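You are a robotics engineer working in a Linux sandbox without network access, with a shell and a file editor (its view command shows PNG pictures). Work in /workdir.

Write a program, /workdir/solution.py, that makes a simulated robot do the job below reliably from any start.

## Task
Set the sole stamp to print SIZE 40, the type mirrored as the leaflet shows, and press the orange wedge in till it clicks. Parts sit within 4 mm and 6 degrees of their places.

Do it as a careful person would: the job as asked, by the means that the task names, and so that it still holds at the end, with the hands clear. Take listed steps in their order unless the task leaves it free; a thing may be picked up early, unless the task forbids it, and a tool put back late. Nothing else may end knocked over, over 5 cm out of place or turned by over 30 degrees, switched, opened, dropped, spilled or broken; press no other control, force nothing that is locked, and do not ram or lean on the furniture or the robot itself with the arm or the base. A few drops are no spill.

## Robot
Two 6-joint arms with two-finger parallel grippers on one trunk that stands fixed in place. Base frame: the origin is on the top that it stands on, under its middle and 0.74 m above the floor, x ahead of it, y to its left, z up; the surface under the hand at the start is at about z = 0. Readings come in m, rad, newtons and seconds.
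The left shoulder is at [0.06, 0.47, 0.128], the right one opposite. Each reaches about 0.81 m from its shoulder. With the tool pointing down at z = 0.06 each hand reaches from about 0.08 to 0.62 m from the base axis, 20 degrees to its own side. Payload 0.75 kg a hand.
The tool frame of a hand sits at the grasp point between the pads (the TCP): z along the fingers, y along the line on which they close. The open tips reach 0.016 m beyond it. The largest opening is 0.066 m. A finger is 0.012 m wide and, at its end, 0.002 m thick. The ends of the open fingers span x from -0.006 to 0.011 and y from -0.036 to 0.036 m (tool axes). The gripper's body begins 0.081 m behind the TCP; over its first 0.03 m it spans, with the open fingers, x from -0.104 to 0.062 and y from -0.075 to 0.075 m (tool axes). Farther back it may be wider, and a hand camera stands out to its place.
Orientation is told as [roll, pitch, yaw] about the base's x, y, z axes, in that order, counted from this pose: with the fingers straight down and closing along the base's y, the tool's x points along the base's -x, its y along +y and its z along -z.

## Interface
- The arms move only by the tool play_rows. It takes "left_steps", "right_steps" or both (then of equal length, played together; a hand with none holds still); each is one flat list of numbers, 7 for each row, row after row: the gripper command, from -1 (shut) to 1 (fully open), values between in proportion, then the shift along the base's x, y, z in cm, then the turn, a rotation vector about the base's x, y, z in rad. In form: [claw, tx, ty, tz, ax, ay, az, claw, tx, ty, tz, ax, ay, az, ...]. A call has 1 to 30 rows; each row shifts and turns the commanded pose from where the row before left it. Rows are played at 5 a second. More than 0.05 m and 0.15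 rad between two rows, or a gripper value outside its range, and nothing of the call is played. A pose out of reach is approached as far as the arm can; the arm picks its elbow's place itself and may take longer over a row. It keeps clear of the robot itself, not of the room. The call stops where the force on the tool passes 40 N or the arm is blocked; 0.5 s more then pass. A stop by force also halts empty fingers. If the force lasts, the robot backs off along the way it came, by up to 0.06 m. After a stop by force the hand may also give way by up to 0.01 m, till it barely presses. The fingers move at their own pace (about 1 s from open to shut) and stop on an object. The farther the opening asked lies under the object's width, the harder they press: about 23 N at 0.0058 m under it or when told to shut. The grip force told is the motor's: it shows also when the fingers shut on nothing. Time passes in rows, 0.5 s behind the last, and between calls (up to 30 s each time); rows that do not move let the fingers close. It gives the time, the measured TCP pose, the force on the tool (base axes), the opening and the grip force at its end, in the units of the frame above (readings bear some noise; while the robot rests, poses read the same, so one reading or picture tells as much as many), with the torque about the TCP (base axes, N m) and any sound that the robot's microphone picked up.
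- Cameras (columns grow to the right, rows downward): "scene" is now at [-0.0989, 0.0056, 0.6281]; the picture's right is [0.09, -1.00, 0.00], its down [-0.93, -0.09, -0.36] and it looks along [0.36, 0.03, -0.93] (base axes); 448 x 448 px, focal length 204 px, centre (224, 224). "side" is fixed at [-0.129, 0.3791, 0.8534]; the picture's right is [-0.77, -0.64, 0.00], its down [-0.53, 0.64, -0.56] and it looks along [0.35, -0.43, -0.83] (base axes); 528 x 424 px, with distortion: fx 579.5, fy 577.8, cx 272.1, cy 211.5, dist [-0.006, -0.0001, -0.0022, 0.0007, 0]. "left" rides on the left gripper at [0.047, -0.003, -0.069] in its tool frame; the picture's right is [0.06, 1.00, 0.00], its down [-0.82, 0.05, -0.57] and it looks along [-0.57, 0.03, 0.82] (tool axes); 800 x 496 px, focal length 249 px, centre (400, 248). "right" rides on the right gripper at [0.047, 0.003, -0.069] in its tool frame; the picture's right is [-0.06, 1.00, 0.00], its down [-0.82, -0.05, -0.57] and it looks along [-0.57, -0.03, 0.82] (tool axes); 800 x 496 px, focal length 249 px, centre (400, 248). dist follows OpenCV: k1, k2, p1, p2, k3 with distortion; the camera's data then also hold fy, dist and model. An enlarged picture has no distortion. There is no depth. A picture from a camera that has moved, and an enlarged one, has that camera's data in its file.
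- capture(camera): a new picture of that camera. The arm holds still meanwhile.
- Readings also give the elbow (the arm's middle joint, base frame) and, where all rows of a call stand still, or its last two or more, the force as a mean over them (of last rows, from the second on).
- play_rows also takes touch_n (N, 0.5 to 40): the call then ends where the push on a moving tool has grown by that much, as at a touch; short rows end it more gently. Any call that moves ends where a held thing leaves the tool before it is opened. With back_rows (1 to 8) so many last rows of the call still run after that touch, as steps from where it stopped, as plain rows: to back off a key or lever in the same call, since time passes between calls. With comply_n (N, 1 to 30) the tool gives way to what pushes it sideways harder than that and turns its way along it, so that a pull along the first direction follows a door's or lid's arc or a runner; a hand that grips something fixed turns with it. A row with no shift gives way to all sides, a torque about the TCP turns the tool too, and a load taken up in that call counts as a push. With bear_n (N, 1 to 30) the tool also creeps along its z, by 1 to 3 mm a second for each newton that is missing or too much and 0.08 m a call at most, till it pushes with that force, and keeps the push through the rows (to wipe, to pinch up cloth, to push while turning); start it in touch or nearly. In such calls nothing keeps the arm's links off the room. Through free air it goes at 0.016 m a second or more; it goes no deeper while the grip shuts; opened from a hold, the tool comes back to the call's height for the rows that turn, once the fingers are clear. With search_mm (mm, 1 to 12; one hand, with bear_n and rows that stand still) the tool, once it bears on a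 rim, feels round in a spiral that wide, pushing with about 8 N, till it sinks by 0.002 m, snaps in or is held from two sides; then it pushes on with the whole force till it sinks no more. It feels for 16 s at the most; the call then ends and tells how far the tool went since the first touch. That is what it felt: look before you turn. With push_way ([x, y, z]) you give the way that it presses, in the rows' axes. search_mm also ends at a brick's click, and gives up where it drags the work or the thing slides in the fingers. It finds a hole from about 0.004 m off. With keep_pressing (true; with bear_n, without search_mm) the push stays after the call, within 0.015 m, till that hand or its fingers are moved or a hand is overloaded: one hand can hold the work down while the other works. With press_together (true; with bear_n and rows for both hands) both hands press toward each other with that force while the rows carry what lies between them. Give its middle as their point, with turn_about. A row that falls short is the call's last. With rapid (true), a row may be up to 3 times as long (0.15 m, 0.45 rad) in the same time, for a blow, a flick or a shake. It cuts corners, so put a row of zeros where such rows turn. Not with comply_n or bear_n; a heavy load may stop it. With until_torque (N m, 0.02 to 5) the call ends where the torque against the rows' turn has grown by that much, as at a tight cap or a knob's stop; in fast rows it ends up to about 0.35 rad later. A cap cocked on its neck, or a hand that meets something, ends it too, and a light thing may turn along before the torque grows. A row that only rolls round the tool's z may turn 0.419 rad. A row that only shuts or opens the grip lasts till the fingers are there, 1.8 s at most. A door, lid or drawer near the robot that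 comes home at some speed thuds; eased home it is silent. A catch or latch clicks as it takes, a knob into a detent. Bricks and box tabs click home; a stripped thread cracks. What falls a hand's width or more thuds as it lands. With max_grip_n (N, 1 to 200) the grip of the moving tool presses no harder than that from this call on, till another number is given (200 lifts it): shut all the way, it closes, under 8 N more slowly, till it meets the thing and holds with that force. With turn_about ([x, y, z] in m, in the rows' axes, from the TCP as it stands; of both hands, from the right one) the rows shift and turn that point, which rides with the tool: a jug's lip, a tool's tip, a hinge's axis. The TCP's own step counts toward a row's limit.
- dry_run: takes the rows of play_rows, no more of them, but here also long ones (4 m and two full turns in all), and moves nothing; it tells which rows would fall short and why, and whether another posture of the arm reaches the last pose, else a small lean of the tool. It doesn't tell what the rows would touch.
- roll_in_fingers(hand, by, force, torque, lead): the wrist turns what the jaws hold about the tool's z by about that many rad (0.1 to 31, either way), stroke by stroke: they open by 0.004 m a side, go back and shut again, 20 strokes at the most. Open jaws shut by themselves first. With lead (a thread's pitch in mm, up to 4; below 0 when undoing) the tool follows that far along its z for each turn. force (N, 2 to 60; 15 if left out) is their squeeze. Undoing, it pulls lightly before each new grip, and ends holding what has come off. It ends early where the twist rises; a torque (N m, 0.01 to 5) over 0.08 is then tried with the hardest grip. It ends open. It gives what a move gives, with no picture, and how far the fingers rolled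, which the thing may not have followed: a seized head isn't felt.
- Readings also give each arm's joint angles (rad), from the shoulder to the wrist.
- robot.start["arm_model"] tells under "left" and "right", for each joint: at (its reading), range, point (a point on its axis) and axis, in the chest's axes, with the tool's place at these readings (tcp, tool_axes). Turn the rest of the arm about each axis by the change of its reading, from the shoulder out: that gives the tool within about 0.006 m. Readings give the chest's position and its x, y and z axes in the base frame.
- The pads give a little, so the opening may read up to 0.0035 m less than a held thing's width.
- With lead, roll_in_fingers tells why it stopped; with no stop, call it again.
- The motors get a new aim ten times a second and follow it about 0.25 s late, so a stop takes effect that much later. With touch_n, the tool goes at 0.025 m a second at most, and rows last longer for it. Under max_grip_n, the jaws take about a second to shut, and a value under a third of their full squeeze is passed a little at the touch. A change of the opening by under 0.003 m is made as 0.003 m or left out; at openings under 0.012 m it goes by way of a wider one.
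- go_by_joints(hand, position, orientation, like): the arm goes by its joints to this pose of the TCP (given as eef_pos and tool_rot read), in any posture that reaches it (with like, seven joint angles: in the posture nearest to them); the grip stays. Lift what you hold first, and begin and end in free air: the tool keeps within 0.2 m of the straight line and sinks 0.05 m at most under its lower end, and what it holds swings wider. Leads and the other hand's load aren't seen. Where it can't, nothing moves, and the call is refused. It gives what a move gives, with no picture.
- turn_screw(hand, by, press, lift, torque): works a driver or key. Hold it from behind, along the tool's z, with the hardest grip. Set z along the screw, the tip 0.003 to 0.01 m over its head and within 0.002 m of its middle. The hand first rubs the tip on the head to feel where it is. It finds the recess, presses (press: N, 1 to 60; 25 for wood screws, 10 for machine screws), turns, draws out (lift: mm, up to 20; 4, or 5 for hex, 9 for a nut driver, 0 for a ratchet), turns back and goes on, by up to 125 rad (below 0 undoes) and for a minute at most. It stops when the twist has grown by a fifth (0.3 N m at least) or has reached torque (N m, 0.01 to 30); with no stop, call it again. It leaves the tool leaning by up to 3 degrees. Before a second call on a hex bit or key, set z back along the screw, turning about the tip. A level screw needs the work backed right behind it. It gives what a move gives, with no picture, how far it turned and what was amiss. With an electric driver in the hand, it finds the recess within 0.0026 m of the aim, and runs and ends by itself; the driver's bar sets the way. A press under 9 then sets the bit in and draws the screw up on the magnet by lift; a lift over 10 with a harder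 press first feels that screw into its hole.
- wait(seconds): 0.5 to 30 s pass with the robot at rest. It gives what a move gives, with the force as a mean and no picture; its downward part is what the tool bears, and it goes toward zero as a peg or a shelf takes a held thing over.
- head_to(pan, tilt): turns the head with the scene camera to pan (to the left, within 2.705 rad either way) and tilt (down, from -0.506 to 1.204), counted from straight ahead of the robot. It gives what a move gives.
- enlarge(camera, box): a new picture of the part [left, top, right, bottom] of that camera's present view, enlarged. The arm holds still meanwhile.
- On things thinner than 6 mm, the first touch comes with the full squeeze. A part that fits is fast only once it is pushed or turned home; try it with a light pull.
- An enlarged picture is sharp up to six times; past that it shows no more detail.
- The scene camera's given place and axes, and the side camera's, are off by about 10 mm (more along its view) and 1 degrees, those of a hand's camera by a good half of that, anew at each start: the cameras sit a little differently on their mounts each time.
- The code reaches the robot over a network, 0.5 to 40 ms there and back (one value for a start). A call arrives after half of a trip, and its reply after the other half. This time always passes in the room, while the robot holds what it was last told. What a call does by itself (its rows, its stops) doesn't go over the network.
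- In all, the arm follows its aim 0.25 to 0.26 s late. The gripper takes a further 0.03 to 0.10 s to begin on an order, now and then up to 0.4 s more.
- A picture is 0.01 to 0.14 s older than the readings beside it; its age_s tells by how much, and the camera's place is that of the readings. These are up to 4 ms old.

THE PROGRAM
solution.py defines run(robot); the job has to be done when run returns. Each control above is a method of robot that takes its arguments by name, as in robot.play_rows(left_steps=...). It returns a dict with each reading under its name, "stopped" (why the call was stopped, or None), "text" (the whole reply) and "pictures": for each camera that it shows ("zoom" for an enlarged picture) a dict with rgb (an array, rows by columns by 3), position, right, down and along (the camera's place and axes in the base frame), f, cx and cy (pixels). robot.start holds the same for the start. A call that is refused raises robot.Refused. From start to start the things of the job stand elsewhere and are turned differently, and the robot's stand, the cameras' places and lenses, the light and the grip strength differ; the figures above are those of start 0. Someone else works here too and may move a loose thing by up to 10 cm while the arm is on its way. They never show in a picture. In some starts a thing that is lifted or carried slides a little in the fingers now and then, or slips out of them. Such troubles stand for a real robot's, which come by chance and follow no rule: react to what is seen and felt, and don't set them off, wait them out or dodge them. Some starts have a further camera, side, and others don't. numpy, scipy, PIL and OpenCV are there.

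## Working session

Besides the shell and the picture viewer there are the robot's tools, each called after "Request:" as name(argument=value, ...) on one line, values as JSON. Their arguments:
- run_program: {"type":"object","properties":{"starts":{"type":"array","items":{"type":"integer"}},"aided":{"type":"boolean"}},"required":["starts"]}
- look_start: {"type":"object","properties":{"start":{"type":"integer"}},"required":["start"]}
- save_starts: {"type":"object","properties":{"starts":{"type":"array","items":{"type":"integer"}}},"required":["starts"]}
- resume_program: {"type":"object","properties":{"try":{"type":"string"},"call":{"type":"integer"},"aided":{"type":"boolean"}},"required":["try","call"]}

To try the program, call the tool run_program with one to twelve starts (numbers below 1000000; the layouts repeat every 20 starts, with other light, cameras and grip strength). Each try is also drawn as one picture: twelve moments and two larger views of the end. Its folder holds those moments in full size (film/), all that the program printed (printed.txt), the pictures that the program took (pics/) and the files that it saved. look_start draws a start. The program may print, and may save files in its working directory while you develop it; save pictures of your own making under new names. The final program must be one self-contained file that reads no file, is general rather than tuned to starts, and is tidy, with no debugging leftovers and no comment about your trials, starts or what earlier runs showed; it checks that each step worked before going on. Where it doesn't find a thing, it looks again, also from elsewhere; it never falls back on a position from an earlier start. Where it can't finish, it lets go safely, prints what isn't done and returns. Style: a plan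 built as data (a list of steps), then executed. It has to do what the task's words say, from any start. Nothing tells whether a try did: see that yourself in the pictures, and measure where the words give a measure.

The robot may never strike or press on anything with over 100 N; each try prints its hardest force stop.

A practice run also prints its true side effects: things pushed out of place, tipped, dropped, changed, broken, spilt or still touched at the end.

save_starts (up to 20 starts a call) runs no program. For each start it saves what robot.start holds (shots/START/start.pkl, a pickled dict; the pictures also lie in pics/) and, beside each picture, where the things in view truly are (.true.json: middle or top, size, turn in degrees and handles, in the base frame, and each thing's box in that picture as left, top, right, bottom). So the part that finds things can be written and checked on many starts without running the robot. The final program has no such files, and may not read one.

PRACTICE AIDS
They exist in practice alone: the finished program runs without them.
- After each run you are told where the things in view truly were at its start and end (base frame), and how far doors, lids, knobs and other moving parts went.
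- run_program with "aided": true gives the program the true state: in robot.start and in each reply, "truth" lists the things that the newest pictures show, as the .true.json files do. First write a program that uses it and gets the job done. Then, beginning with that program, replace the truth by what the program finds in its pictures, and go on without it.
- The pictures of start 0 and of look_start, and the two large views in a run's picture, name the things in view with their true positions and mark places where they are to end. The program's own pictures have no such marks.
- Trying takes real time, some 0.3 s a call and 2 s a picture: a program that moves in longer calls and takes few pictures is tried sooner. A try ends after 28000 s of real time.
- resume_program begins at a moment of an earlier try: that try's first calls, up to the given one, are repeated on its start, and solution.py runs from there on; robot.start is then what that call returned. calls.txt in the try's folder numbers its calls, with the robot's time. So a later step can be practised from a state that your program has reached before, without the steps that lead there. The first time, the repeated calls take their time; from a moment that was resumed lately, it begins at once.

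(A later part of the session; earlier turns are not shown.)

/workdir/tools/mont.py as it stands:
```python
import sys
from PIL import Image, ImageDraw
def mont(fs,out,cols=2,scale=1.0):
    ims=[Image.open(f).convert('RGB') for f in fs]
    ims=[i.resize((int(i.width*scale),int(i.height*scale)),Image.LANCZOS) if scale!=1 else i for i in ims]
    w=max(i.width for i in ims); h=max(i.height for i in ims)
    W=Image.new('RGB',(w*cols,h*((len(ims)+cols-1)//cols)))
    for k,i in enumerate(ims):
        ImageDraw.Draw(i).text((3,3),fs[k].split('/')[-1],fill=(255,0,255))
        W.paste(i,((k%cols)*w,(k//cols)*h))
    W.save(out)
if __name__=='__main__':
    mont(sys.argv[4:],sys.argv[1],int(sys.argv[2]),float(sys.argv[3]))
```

View /tmp/a.png

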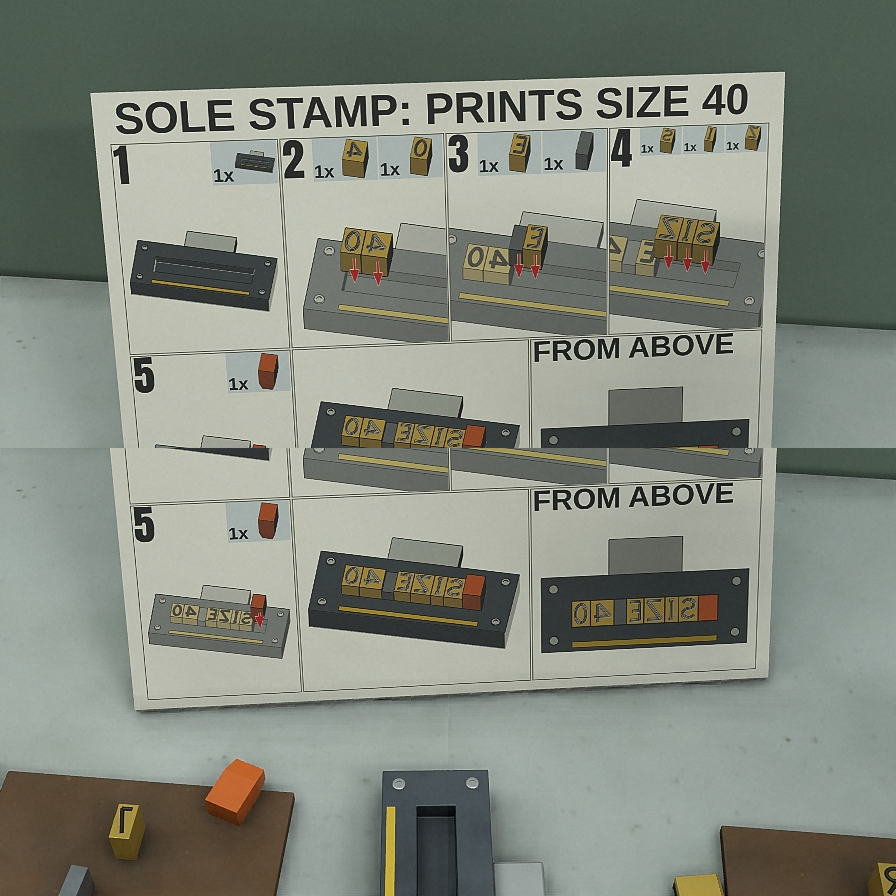

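View /tmp/b.png

```text
The path /tmp/b.png does not exist. Please provide a valid path.
```

View /tmp/c.png

```text
The path /tmp/c.png does not exist. Please provide a valid path.
```

```bash
cd /workdir; P=runs/003_start0/pics; python3 tools/mont.py /tmp/a.png 2 1 $P/004_zoom.png $P/005_zoom.png $P/008_right.png $P/009_zoom.png;  python3 tools/mont.py /tmp/b.png 2 1 $P/011_right.png $P/012_zoom.png $P/015_right.png $P/016_zoom.png; python3 tools/mont.py /tmp/c.png 2 1 $P/019_zoom.png $P/022_zoom.png $P/028_zoom.png $P/032_zoom.png $P/034_left.png $P/035_zoom.png
```

```text
(no output)
```

View /tmp/a.png

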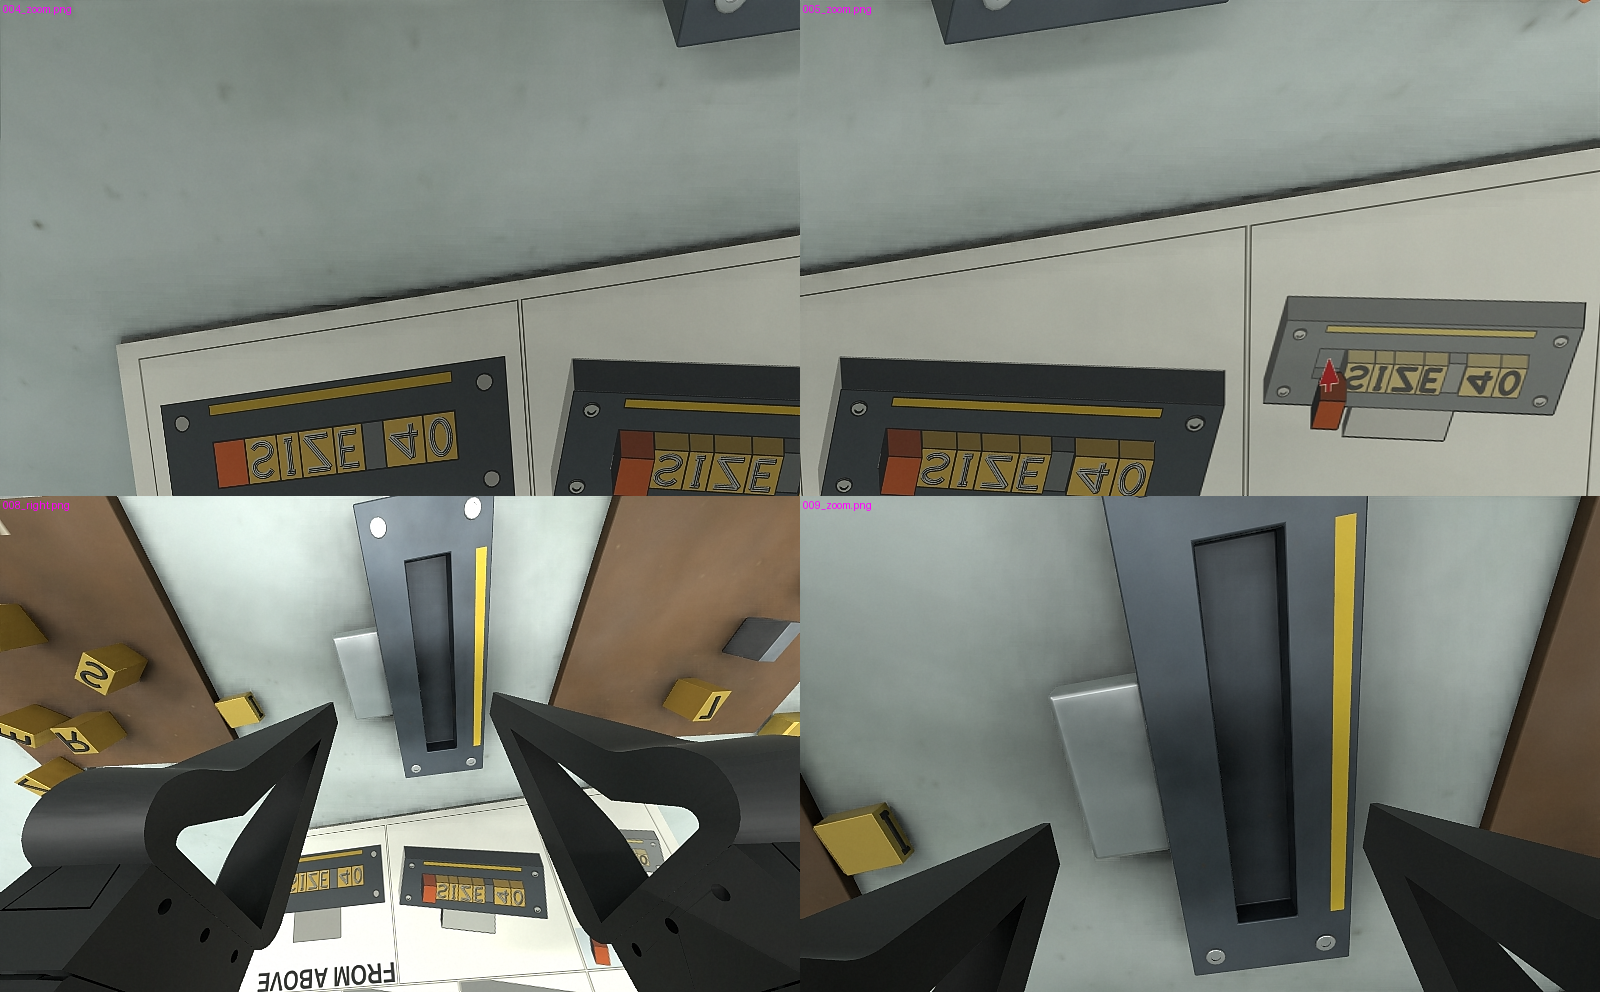

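View /tmp/b.png

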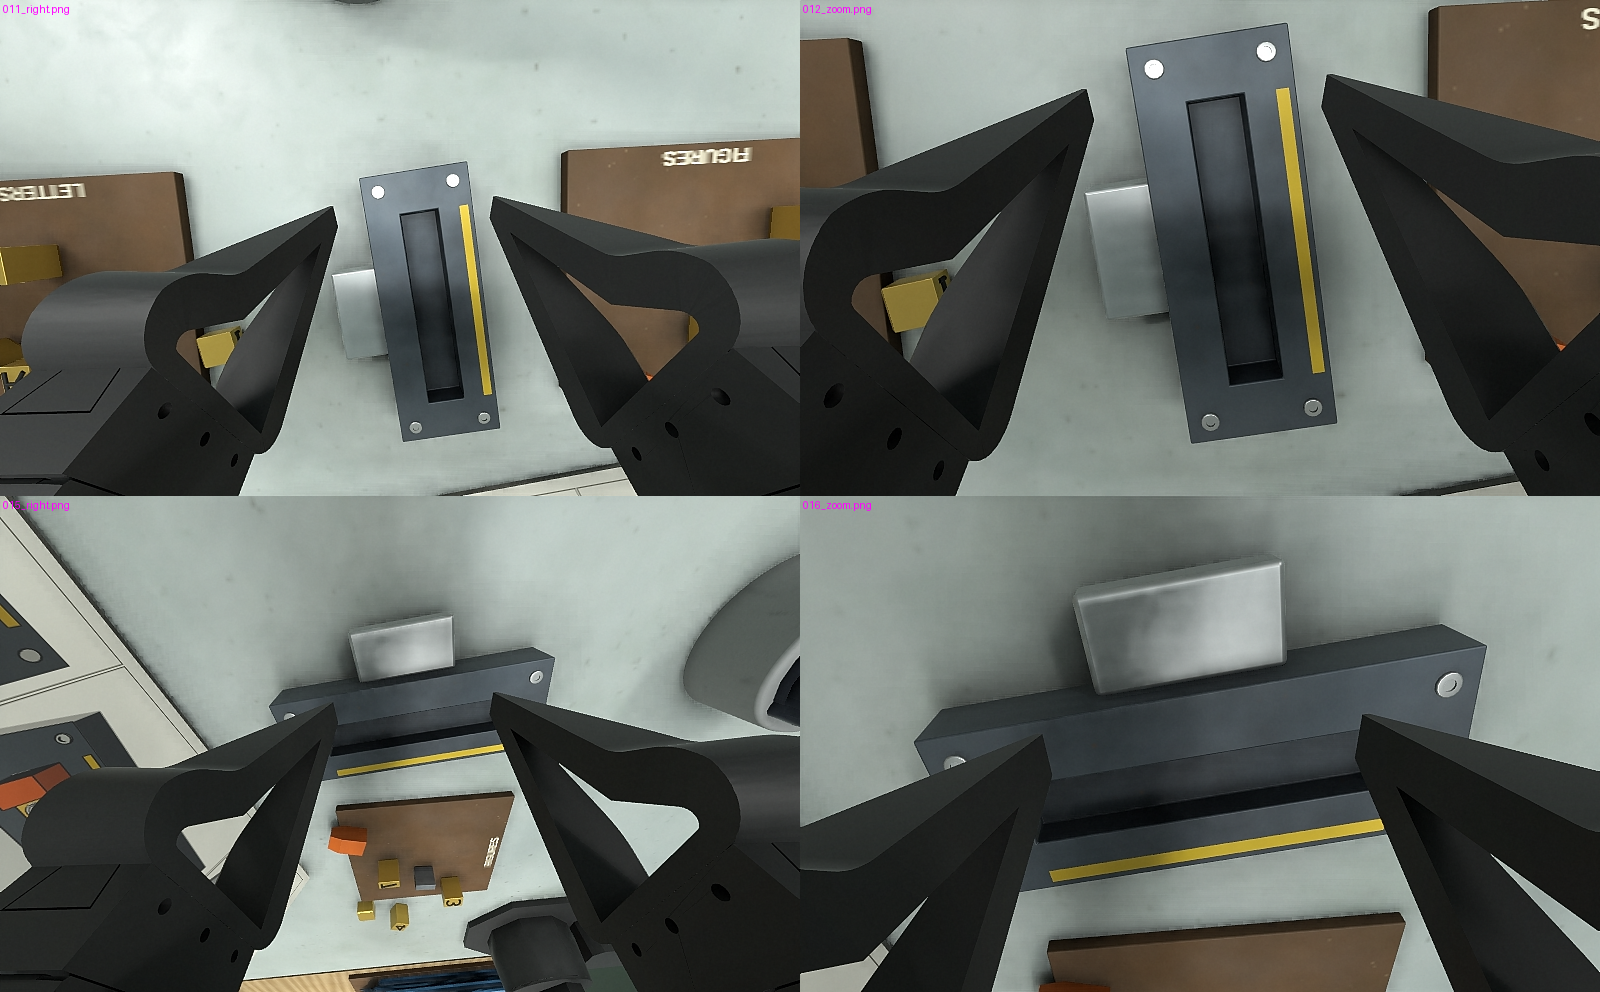

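View /tmp/c.png

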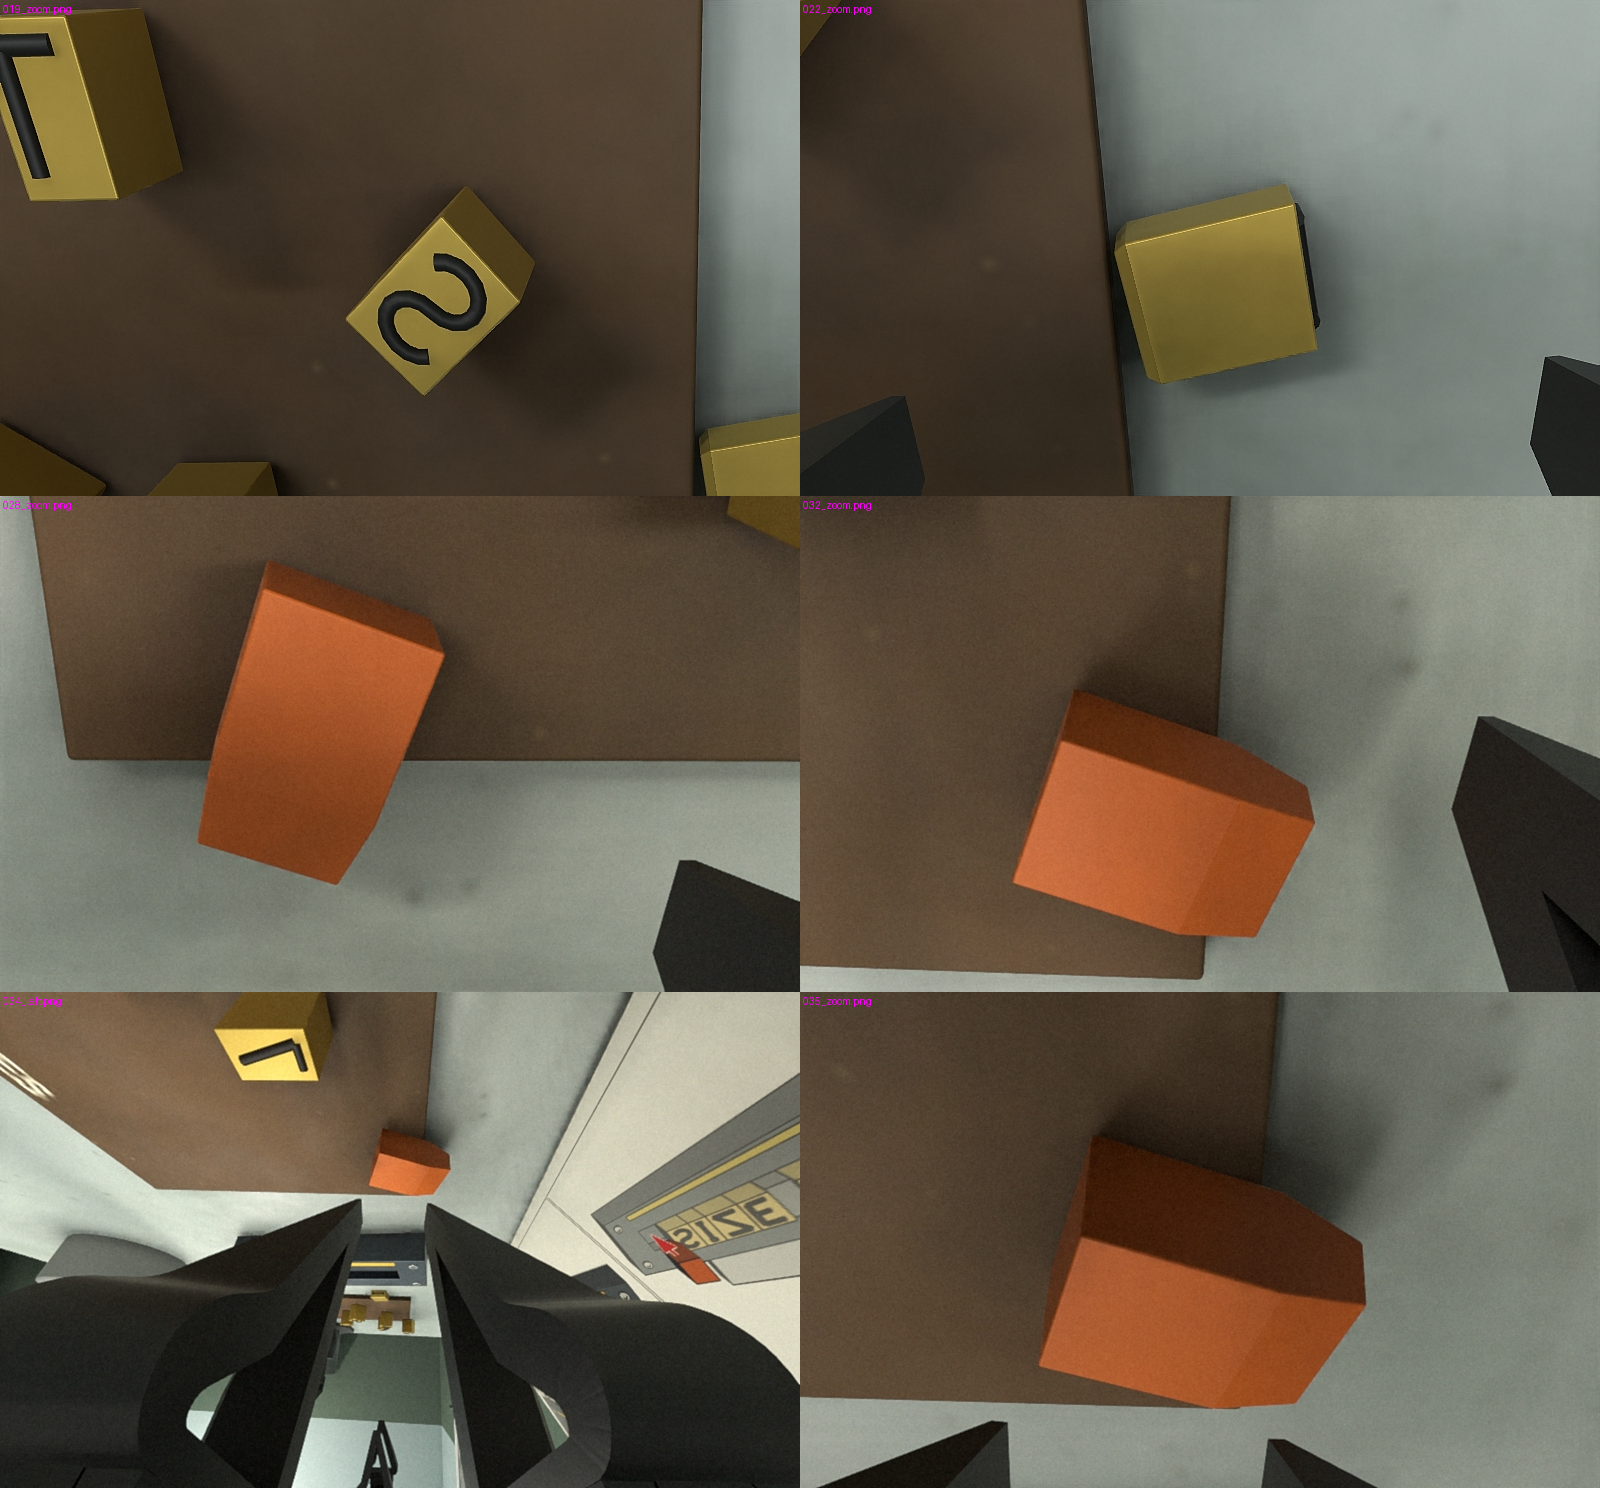

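```bash
cd /workdir; python3 tools/mont.py /tmp/a.png 5 0.75 $(for s in $(seq 0 19); do echo shots/$s/pics/000_scene.png; done); python3 tools/mont.py /tmp/b.png 4 0.5 $(for s in $(seq 0 19); do echo shots/$s/pics/000_left.png; done); python3 -c "
import pickle
for s in range(20):
    d=pickle.load(open(f'shots/{s}/start.pkl','rb'))
    p=d['pictures']
    print(s,d['left_eef_pos'],d['right_eef_pos'],d['arm_model']['left']['point'][0],d['chest position'],d['head pan, tilt'],p['scene']['position'],[(p[c]['f'],p[c]['rgb'].shape[:2], 'dist' in p[c]) for c in ('scene','left','right')])
"
```

```text
0 [0.2877, 0.2065, 0.2914] [0.2791, -0.0702, 0.2644] [0.06, 0.47, -0.048] [-0.0, 0.0, 0.128] [0.093, 1.201] [-0.0989  0.0056  0.6281] [(204.4, (448, 448), False), (249.1, (496, 800), False), (249.1, (496, 800), False)]
1 [0.3439, 0.0779, 0.2163] [0.3164, -0.1557, 0.2451] [0.06, 0.47, -0.048] [-0.0, -0.0, 0.128] [-0.009, 1.108] [-0.0907 -0.0007  0.6342] [(204.8, (448, 448), False), (249.1, (496, 800), False), (249.1, (496, 800), False)]
2 [0.3726, 0.1881, 0.2174] [0.336, -0.1034, 0.2171] [0.06, 0.47, -0.048] [0.0, -0.0, 0.1282] [0.026, 1.197] [-0.0984  0.0016  0.6282] [(169.6, (448, 448), False), (249.1, (496, 800), False), (249.1, (496, 800), False)]
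3 [0.3304, 0.2575, 0.2769] [0.3464, -0.0597, 0.2394] [0.06, 0.47, -0.048] [-0.0001, -0.0, 0.1279] [0.257, 1.136] [-0.0952  0.017   0.6322] [(181.7, (448, 448), False), (249.1, (496, 800), False), (249.1, (496, 800), False)]
4 [0.2948, 0.1966, 0.301] [0.328, -0.1273, 0.2177] [0.06, 0.47, -0.048] [0.0001, -0.0001, 0.128] [-0.066, 0.911] [-0.076  -0.0056  0.6492] [(194.0, (448, 448), False), (249.1, (496, 800), False), (249.1, (496, 800), False)]
5 [0.3736, 0.1871, 0.2181] [0.3226, -0.1434, 0.273] [0.06, 0.47, -0.048] [-0.0001, -0.0001, 0.128] [0.099, 0.97] [-0.0804  0.008   0.6444] [(222.4, (448, 448), False), (249.1, (496, 800), False), (249.1, (496, 800), False)]
6 [0.3235, 0.142, 0.2184] [0.3354, -0.1052, 0.2177] [0.06, 0.47, -0.048] [0.0, -0.0001, 0.128] [0.007, 1.122] [-9.180e-02  5.000e-04  6.332e-01] [(195.7, (448, 448), False), (249.1, (496, 800), False), (249.1, (496, 800), False)]
7 [0.3045, 0.1796, 0.2666] [0.3457, -0.0636, 0.2167] [0.06, 0.47, -0.048] [-0.0001, 0.0, 0.1277] [0.063, 1.072] [-0.0879  0.0045  0.6366] [(187.8, (448, 448), False), (249.1, (496, 800), False), (249.1, (496, 800), False)]
8 [0.3806, 0.2629, 0.2194] [0.3317, -0.1171, 0.2173] [0.06, 0.47, -0.048] [-0.0001, 0.0, 0.1279] [0.007, 1.105] [-9.050e-02  5.000e-04  6.343e-01] [(181.4, (448, 448), False), (249.1, (496, 800), False), (249.1, (496, 800), False)]
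9 [0.3357, 0.1073, 0.2172] [0.2914, -0.2008, 0.2923] [0.06, 0.47, -0.048] [0.0001, -0.0001, 0.128] [-0.133, 1.119] [-0.0922 -0.0091  0.6334] [(184.9, (448, 448), False), (249.1, (496, 800), False), (249.1, (496, 800), False)]
10 [0.3632, 0.2068, 0.2181] [0.3316, -0.1183, 0.2182] [0.06, 0.47, -0.048] [0.0001, 0.0001, 0.1279] [-0.045, 1.019] [-0.0836 -0.0034  0.6406] [(182.0, (448, 448), False), (249.1, (496, 800), False), (249.1, (496, 800), False)]
11 [0.2872, 0.0045, 0.2163] [0.317, -0.2734, 0.3021] [0.06, 0.47, -0.048] [-0.0001, -0.0, 0.1281] [-0.119, 1.089] [-0.0896 -0.0083  0.6354] [(206.2, (448, 448), False), (249.1, (496, 800), False), (249.1, (496, 800), False)]
12 [0.3308, 0.1241, 0.2636] [0.3174, -0.1533, 0.2186] [0.06, 0.47, -0.048] [0.0001, 0.0001, 0.1282] [0.091, 1.201] [-0.0988  0.0056  0.6281] [(169.0, (448, 448), False), (249.1, (496, 800), False), (249.1, (496, 800), False)]
13 [0.2985, 0.1904, 0.2631] [0.342, -0.0805, 0.217] [0.06, 0.47, -0.048] [0.0, 0.0, 0.1279] [0.138, 0.977] [-0.0813  0.0109  0.6438] [(219.3, (448, 448), False), (249.1, (496, 800), False), (249.1, (496, 800), False)]
14 [0.3124, 0.1665, 0.264] [0.3409, -0.0863, 0.24] [0.06, 0.47, -0.048] [-0.0001, 0.0003, 0.1281] [0.065, 0.871] [-0.0733  0.0055  0.6528] [(221.9, (448, 448), False), (249.1, (496, 800), False), (249.1, (496, 800), False)]
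15 [0.3156, 0.275, 0.2636] [0.339, -0.0904, 0.2172] [0.06, 0.47, -0.048] [0.0001, 0.0, 0.1281] [0.079, 1.119] [-0.0918  0.0053  0.6335] [(172.3, (448, 448), False), (249.1, (496, 800), False), (249.1, (496, 800), False)]
16 [0.3021, 0.1837, 0.2554] [0.3373, -0.0974, 0.2171] [0.06, 0.47, -0.048] [0.0002, -0.0001, 0.1281] [0.147, 1.168] [-0.0965  0.0093  0.6301] [(224.3, (448, 448), False), (249.1, (496, 800), False), (249.1, (496, 800), False)]
17 [0.3149, 0.1619, 0.2699] [0.3186, -0.1494, 0.218] [0.06, 0.47, -0.048] [-0.0, -0.0002, 0.1281] [0.0, 0.939] [-7.77e-02  1.00e-04  6.47e-01] [(205.9, (448, 448), False), (249.1, (496, 800), False), (249.1, (496, 800), False)]
18 [0.2973, 0.1925, 0.2712] [0.3395, -0.0913, 0.2411] [0.06, 0.47, -0.048] [-0.0003, 0.0001, 0.1282] [0.14, 1.051] [-0.0869  0.0102  0.6382] [(176.3, (448, 448), False), (249.1, (496, 800), False), (249.1, (496, 800), False)]
19 [0.2941, 0.1977, 0.2836] [0.3436, -0.0746, 0.2499] [0.06, 0.47, -0.048] [-0.0001, 0.0001, 0.1278] [-0.012, 1.054] [-0.0864 -0.0009  0.6379] [(189.5, (448, 448), False), (249.1, (496, 800), False), (249.1, (496, 800), False)]
```

View /tmp/a.png

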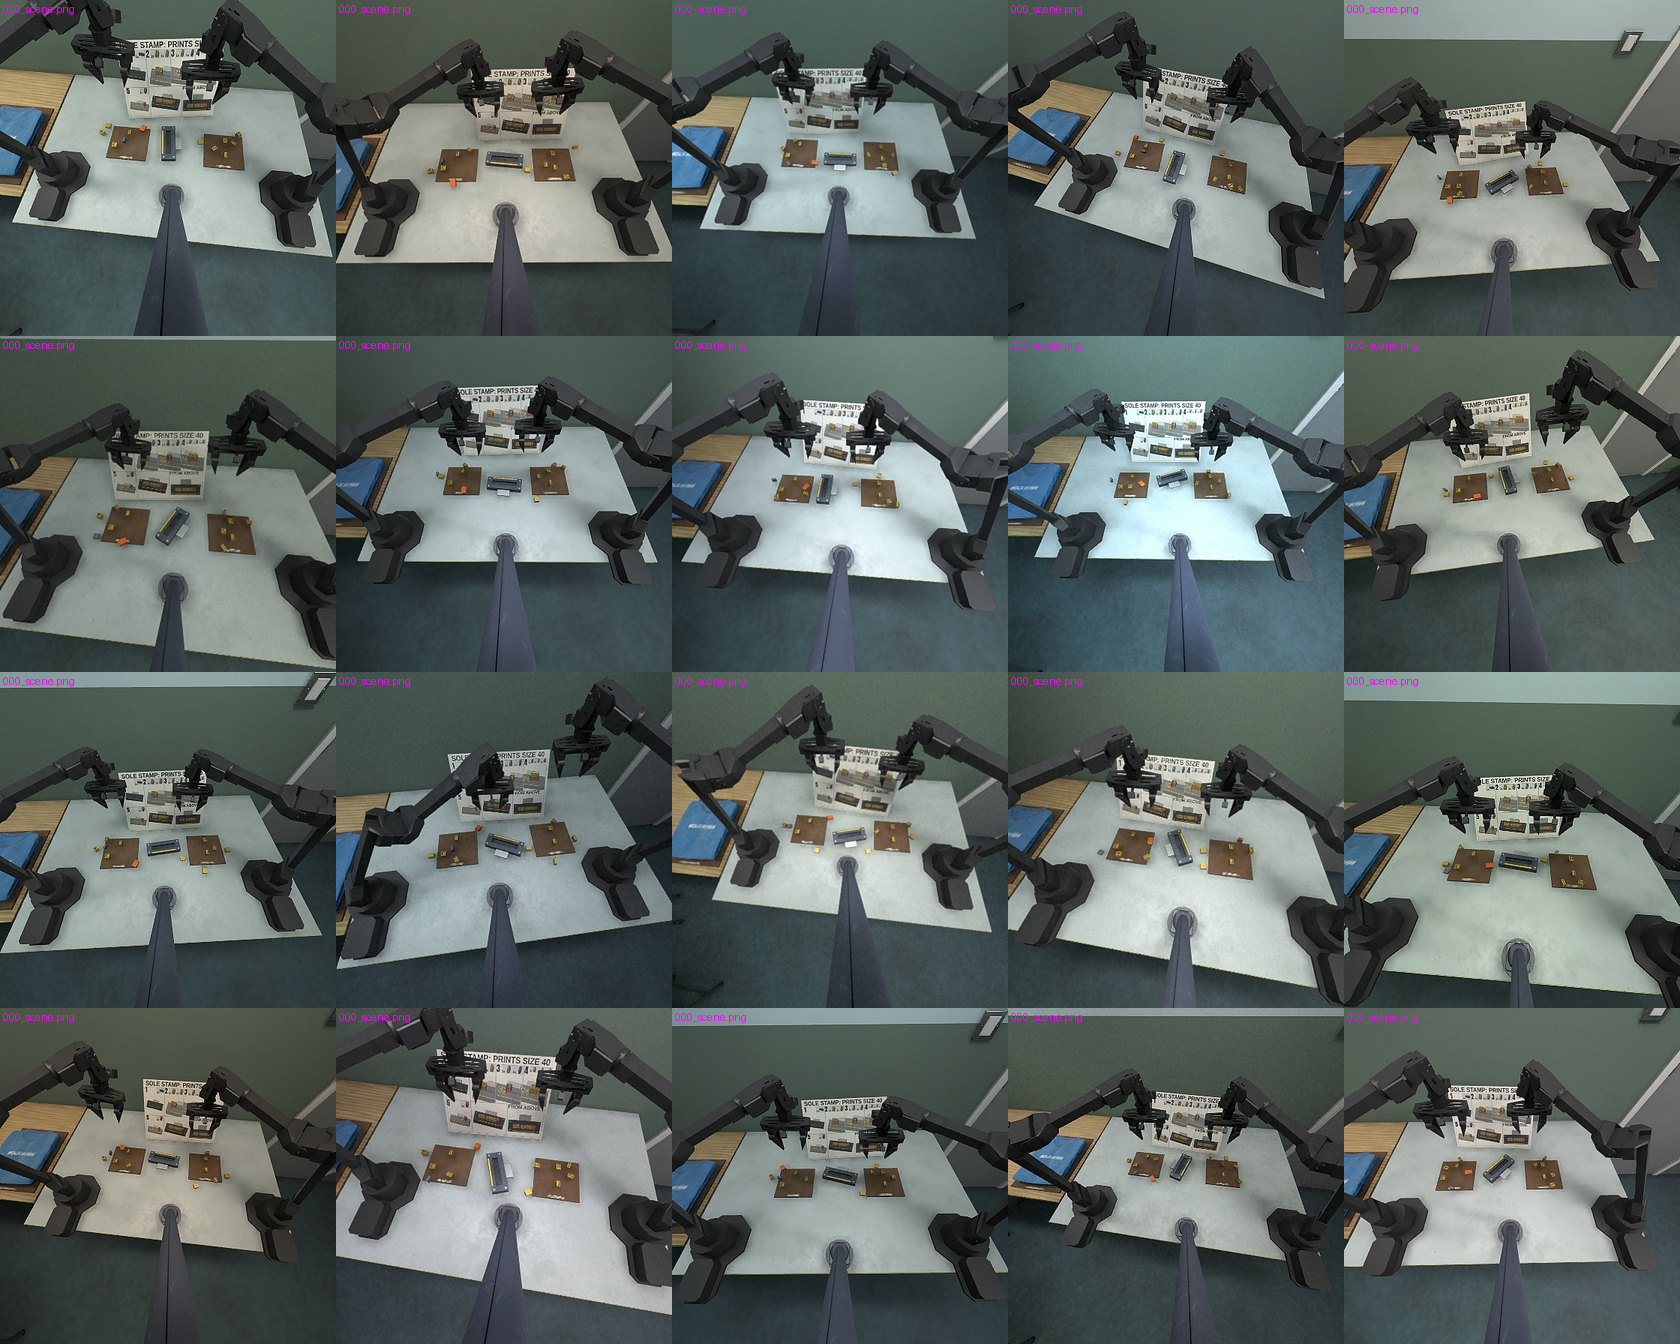

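View /tmp/b.png

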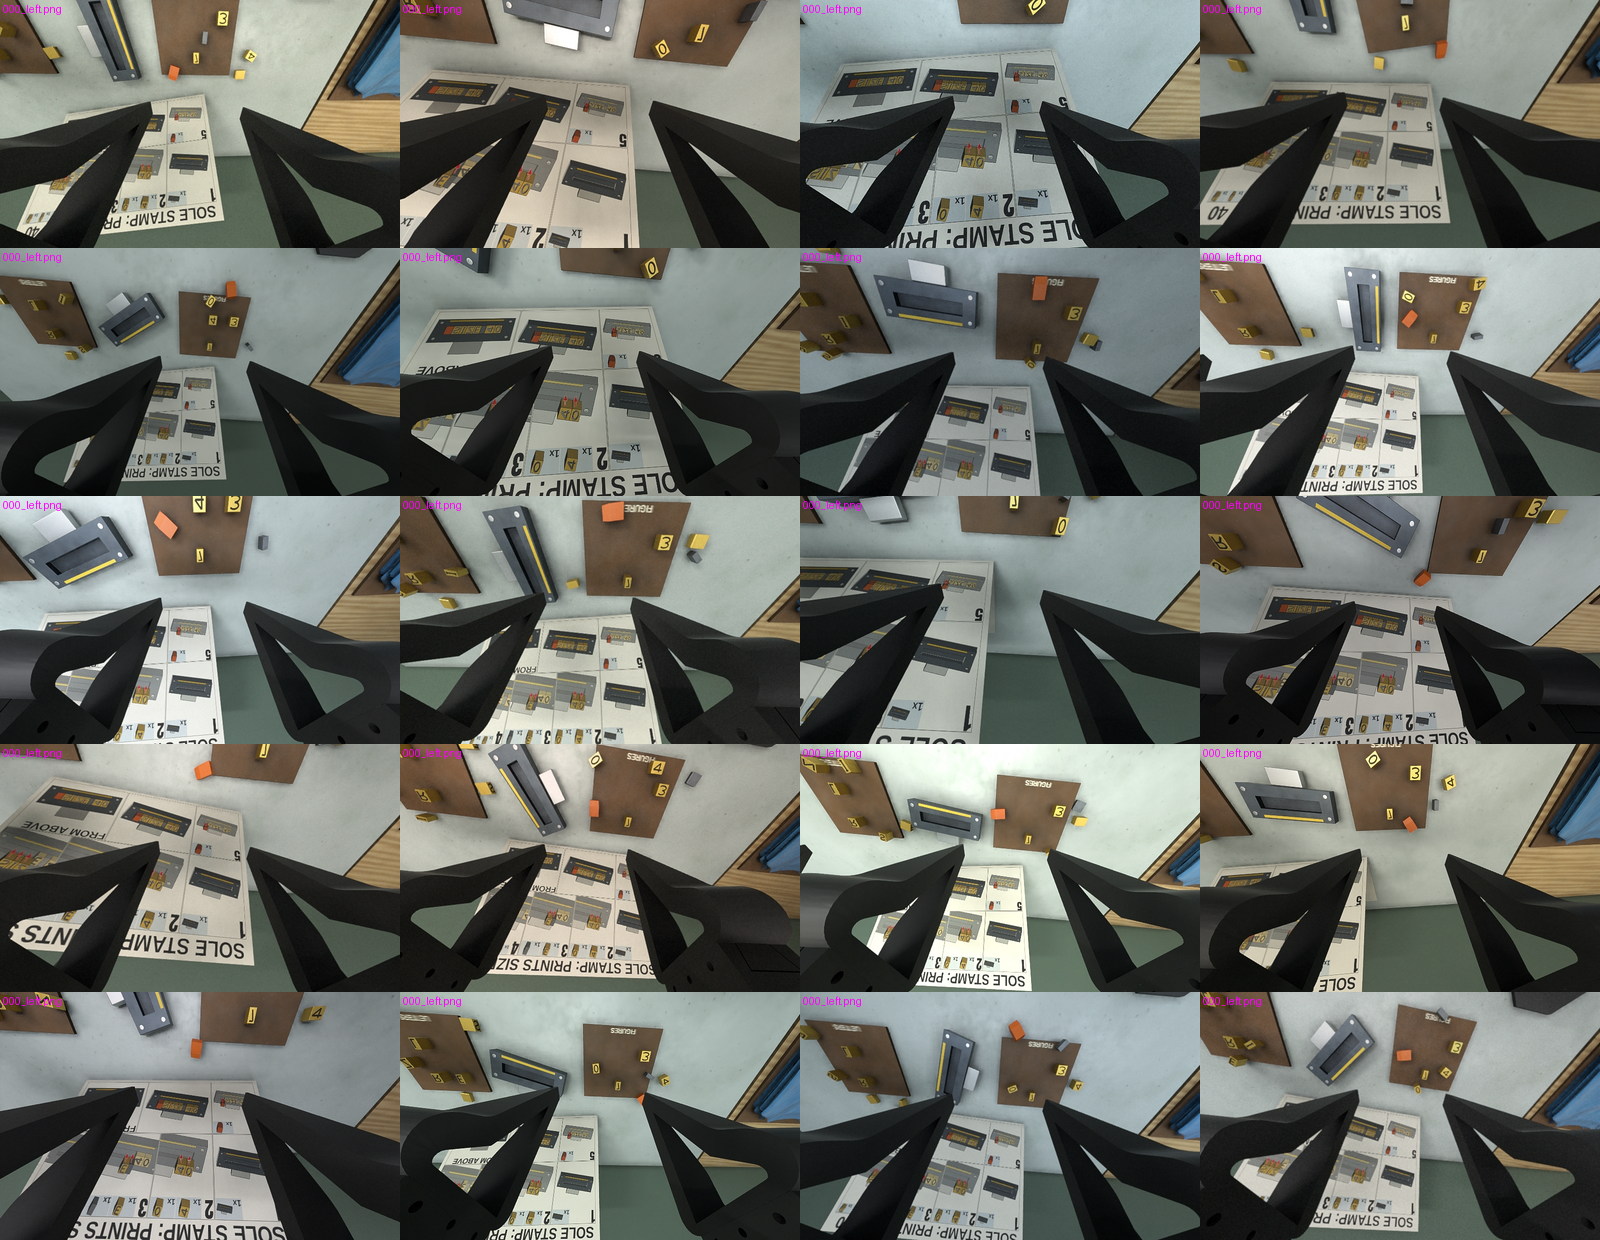

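```bash
cd /workdir; cat > solution.py <<'EOF'
import numpy as np, pickle
from scipy.spatial.transform import Rotation as Rot
R0=np.diag([-1.,1,-1])
def run(robot):
    st={'r':robot.start}
    def pose(h):
        r=st['r']; return np.array(r[h+'_eef_pos']),Rot.from_euler('xyz',r[h+'_tool_rot']).as_matrix()@R0
    cmd={h:pose(h) for h in('left','right')}
    def show(h,tag):
        p,R=pose(h); r=st['r']
        print(tag,'err mm',np.round((p-cmd[h][0])*1000,1),'deg',np.round(np.degrees(Rot.from_matrix(R@cmd[h][1].T).as_rotvec()),1),'p',np.round(p*1000,1),'F',r[h+'_ft_force'],r['stopped'],r['clock'])
    def mv(h,p,rpy,g=1,tag='mv'):
        p0,Ra=cmd[h]
        Rb=Rot.from_euler('xyz',rpy).as_matrix()@R0
        d=np.array(p)-p0; rv=Rot.from_matrix(Rb@Ra.T).as_rotvec()
        n=int(max(np.ceil(np.linalg.norm(d)/0.03),np.ceil(np.linalg.norm(rv)/0.12),1))
        rows=([g]+list(np.array(d)*100/n)+list(np.array(rv)/n))*n
        r=robot.play_rows(**{h+'_steps':rows}); st['r']=r
        cmd[h]=(np.array(p,float),Rb); show(h,tag)
        return r
    def px(pic,P):
        d=np.array(P)-pic['position']; z=d@pic['along']
        return pic['cx']+pic['f']*(d@pic['right'])/z, pic['cy']+pic['f']*(d@pic['down'])/z
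    def zoom(h,P,k):
        pic=robot.capture(camera=h)['pictures'][h]
        H,W=pic['rgb'].shape[:2]
        u,v=px(pic,P); w,hh=W/2/k,H/2/k
        u=min(max(u,w),W-w); v=min(max(v,hh),H-hh)
        r=robot.enlarge(camera=h,box=[u-w,v-hh,u+w,v+hh])
    mv('left',(0.24,0.2,0.25),(0,0,0))
    mv('right',(0.25,-0.1,0.15),(0,0,0))
    mv('left',(0.25,0.10,0.2),(0,0,-1.57))
    mv('left',(0.25,0.10,0.2),(0,-0.9,-1.57))
    zoom('left',(0.25,-0.1,0.24),1.3)
    mv('right',(0.25,-0.1,0.15),(0,0,1.0))
    zoom('left',(0.25,-0.1,0.24),1.3)
    mv('right',(0.25,-0.1,0.15),(0,0,1.57),g=-0.3)
    zoom('left',(0.25,-0.1,0.24),1.3)
    mv('left',(0.24,0.3,0.25),(0,0,0))
    mv('right',(0.25,0.0,0.08),(0,0,0))
    for k in range(3):
        st['r']=robot.wait(seconds=1); show('right','wait')
    p=np.array([0.25,0,0.08])
    for ax in range(3):
        for s in (1,-1):
            for k in range(8):
                p[ax]+=s*0.0015
                mv('right',p,(0,0,0),tag='ax%d %+d'%(ax,s))
    for k in range(3):
        mv('right',p,(0,0,0),tag='zero')
EOF
```

```text
(no output)
```

Request:
run_program(starts=[0])

```text
start 0: the program ran to its end; ended at 60 s after 68 calls; force stops 0; side effects: none; picture: runs/004_start0/film.png
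truly, at the start (base frame, m): type holder middle [0.247, 0.021, 0.014], turned -174.0 degrees; letter z type middle [0.318, -0.286, 0.021], turned -66.0 degrees; letter s type middle [0.232, -0.171, 0.021], turned -139.0 degrees; letter e type middle [0.269, -0.257, 0.021], turned -38.0 degrees; letter i type middle [0.273, -0.114, 0.006], turned -82.0 degrees; figure four type middle [0.272, 0.352, 0.013], turned -26.0 degrees; figure nought type middle [0.317, 0.337, 0.008], turned 158.0 degrees; type spacer middle [0.238, 0.239, 0.02], turned -95.0 degrees; lock wedge middle [0.313, 0.164, 0.016], turned -11.0 degrees; figure seven type middle [0.277, 0.22, 0.021], turned -90.0 degrees; letter r type middle [0.277, -0.22, 0.021], turned -90.0 degrees; figure three type middle [0.205, 0.274, 0.021], turned -90.0 degrees; figure board middle [0.235, 0.22, 0.004], turned -90.0 degrees; letter l type middle [0.205, -0.22, 0.021], turned -90.0 degrees; letter board middle [0.235, -0.22, 0.004], turned -90.0 degrees; stamp leaflet middle [0.499, 0.051, 0.133], turned -81.0 degrees
truly, at the end (base frame, m): type holder middle [0.247, 0.021, 0.014], turned -174.0 degrees; letter z type middle [0.318, -0.286, 0.021], turned -66.0 degrees; letter s type middle [0.232, -0.171, 0.021], turned -139.0 degrees; letter e type middle [0.269, -0.257, 0.021], turned -38.0 degrees; letter i type middle [0.273, -0.114, 0.006], turned -82.0 degrees; figure four type middle [0.272, 0.352, 0.013], turned -26.0 degrees; figure nought type middle [0.317, 0.337, 0.008], turned 158.0 degrees; type spacer middle [0.238, 0.239, 0.02], turned -95.0 degrees; lock wedge middle [0.313, 0.164, 0.016], turned -11.0 degrees; letter r type middle [0.277, -0.22, 0.021], turned -90.0 degrees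; letter l type middle [0.205, -0.22, 0.021], turned -90.0 degrees; letter board middle [0.235, -0.22, 0.004], turned -90.0 degrees; figure seven type middle [0.277, 0.22, 0.021], turned -90.0 degrees; figure board middle [0.235, 0.22, 0.004], turned -90.0 degrees; figure three type middle [0.205, 0.274, 0.021], turned -90.0 degrees; stamp leaflet middle [0.499, 0.051, 0.133], turned -81.0 degrees
ne 43.1
ax1 -1 err mm [-1.1 -3.8 -5.7] deg [-0.4 -0.1 -0.2] p [248.9   2.2  74.3] F [3.1, 9.4, 0.4] None 43.8
ax1 -1 err mm [-1.5 -3.5 -7.9] deg [-0.6  0.  -0.2] p [248.5   1.   72.1] F [3.5, 11.1, -1.0] None 44.6
ax1 -1 err mm [-2.  -3.9 -9.2] deg [-0.7  0.1 -0.2] p [248.   -0.9  70.8] F [4.8, 13.1, 0.4] None 45.3
ax1 -1 err mm [-2.3 -3.2 -9.2] deg [-0.7  0.1 -0.2] p [247.7  -1.7  70.8] F [4.8, 12.3, -0.6] None 46.0
ax1 -1 err mm [-2.8 -3.  -8.9] deg [-0.7  0.  -0.2] p [247.2  -3.   71.1] F [4.5, 12.5, -0.6] None 46.7
ax2 +1 err mm [-2.8 -3.1 -9.7] deg [-0.7  0.  -0.2] p [247.2  -3.1  71.8] F [3.1, 10.0, -1.5] None 47.4
ax2 +1 err mm [ -3.   -3.7 -10. ] deg [-0.8  0.1 -0.2] p [247.   -3.7  73. ] F [2.7, 8.3, -2.0] None 48.1
ax2 +1 err mm [ -3.   -4.2 -10.3] deg [-0.7  0.  -0.2] p [247.   -4.2  74.2] F [3.2, 10.2, -1.8] None 48.8
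ax2 +1 err mm [ -3.9  -5.8 -11.4] deg [-1.2  0.2 -0.2] p [246.1  -5.8  74.6] F [-0.2, 2.5, -3.6] None 49.5
ax2 +1 err mm [ -4.   -6.3 -12.5] deg [-1.3  0.3 -0.1] p [246.   -6.3  75. ] F [0.7, 1.1, -4.5] None 50.2
ax2 +1 err mm [ -4.1  -6.7 -13.7] deg [-1.5  0.3 -0.2] p [245.9  -6.7  75.3] F [-0.5, 0.5, -4.3] None 51.0
ax2 +1 err mm [ -4.2  -7.1 -13.8] deg [-1.5  0.3 -0.2] p [245.8  -7.1  76.7] F [0.0, 0.0, -4.3] None 51.7
ax2 +1 err mm [ -3.8  -6.7 -13. ] deg [-1.4  0.3 -0.2] p [246.2  -6.7  79. ] F [-0.8, 0.1, -3.4] None 52.4
ax2 -1 err mm [ -3.7  -6.4 -11.2] deg [-1.3  0.3 -0.2] p [246.3  -6.4  79.3] F [-0.2, 3.0, -2.7] None 53.1
ax2 -1 err mm [-3.3 -5.5 -9.6] deg [-1.1  0.2 -0.2] p [246.7  -5.5  79.4] F [0.7, 2.4, -2.4] None 53.8
ax2 -1 err mm [-3.  -4.5 -7.9] deg [-0.8  0.1 -0.1] p [247.   -4.5  79.6] F [2.6, 7.3, -1.0] None 54.5
ax2 -1 err mm [-2.8 -4.  -6.4] deg [-0.6  0.  -0.1] p [247.2  -4.   79.6] F [3.3, 8.5, -0.6] None 55.2
ax2 -1 err mm [-2.7 -3.6 -5.7] deg [-0.5 -0.1 -0.1] p [247.3  -3.6  78.8] F [3.2, 10.0, 1.2] None 55.9
ax2 -1 err mm [-2.6 -3.3 -4.3] deg [-0.3 -0.1 -0.1] p [247.4  -3.3  78.7] F [3.1, 9.3, 0.2] None 56.6
ax2 -1 err mm [-2.3 -2.8 -3.2] deg [-0.2 -0.2 -0.1] p [247.7  -2.8  78.3] F [3.9, 7.7, 1.6] None 57.3
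ax2 -1 err mm [-2.2 -3.2 -2.7] deg [-0.1 -0.2 -0.1] p [247.8  -3.2  77.3] F [2.4, 8.3, 1.3] None 58.0
zero err mm [-2.2 -3.3 -2.7] deg [-0.1 -0.2 -0.1] p [247.8  -3.3  77.3] F [1.6, 7.4, 0.3] None 58.7
zero err mm [-2.2 -3.4 -2.8] deg [-0.1 -0.2 -0.1] p [247.8  -3.4  77.2] F [3.0, 7.7, 0.7] None 59.4
zero err mm [-2.2 -3.4 -2.8] deg [-0.1 -0.2 -0.1] p [247.8  -3.4  77.2] F [2.0, 7.2, 1.1] None 60.1
```

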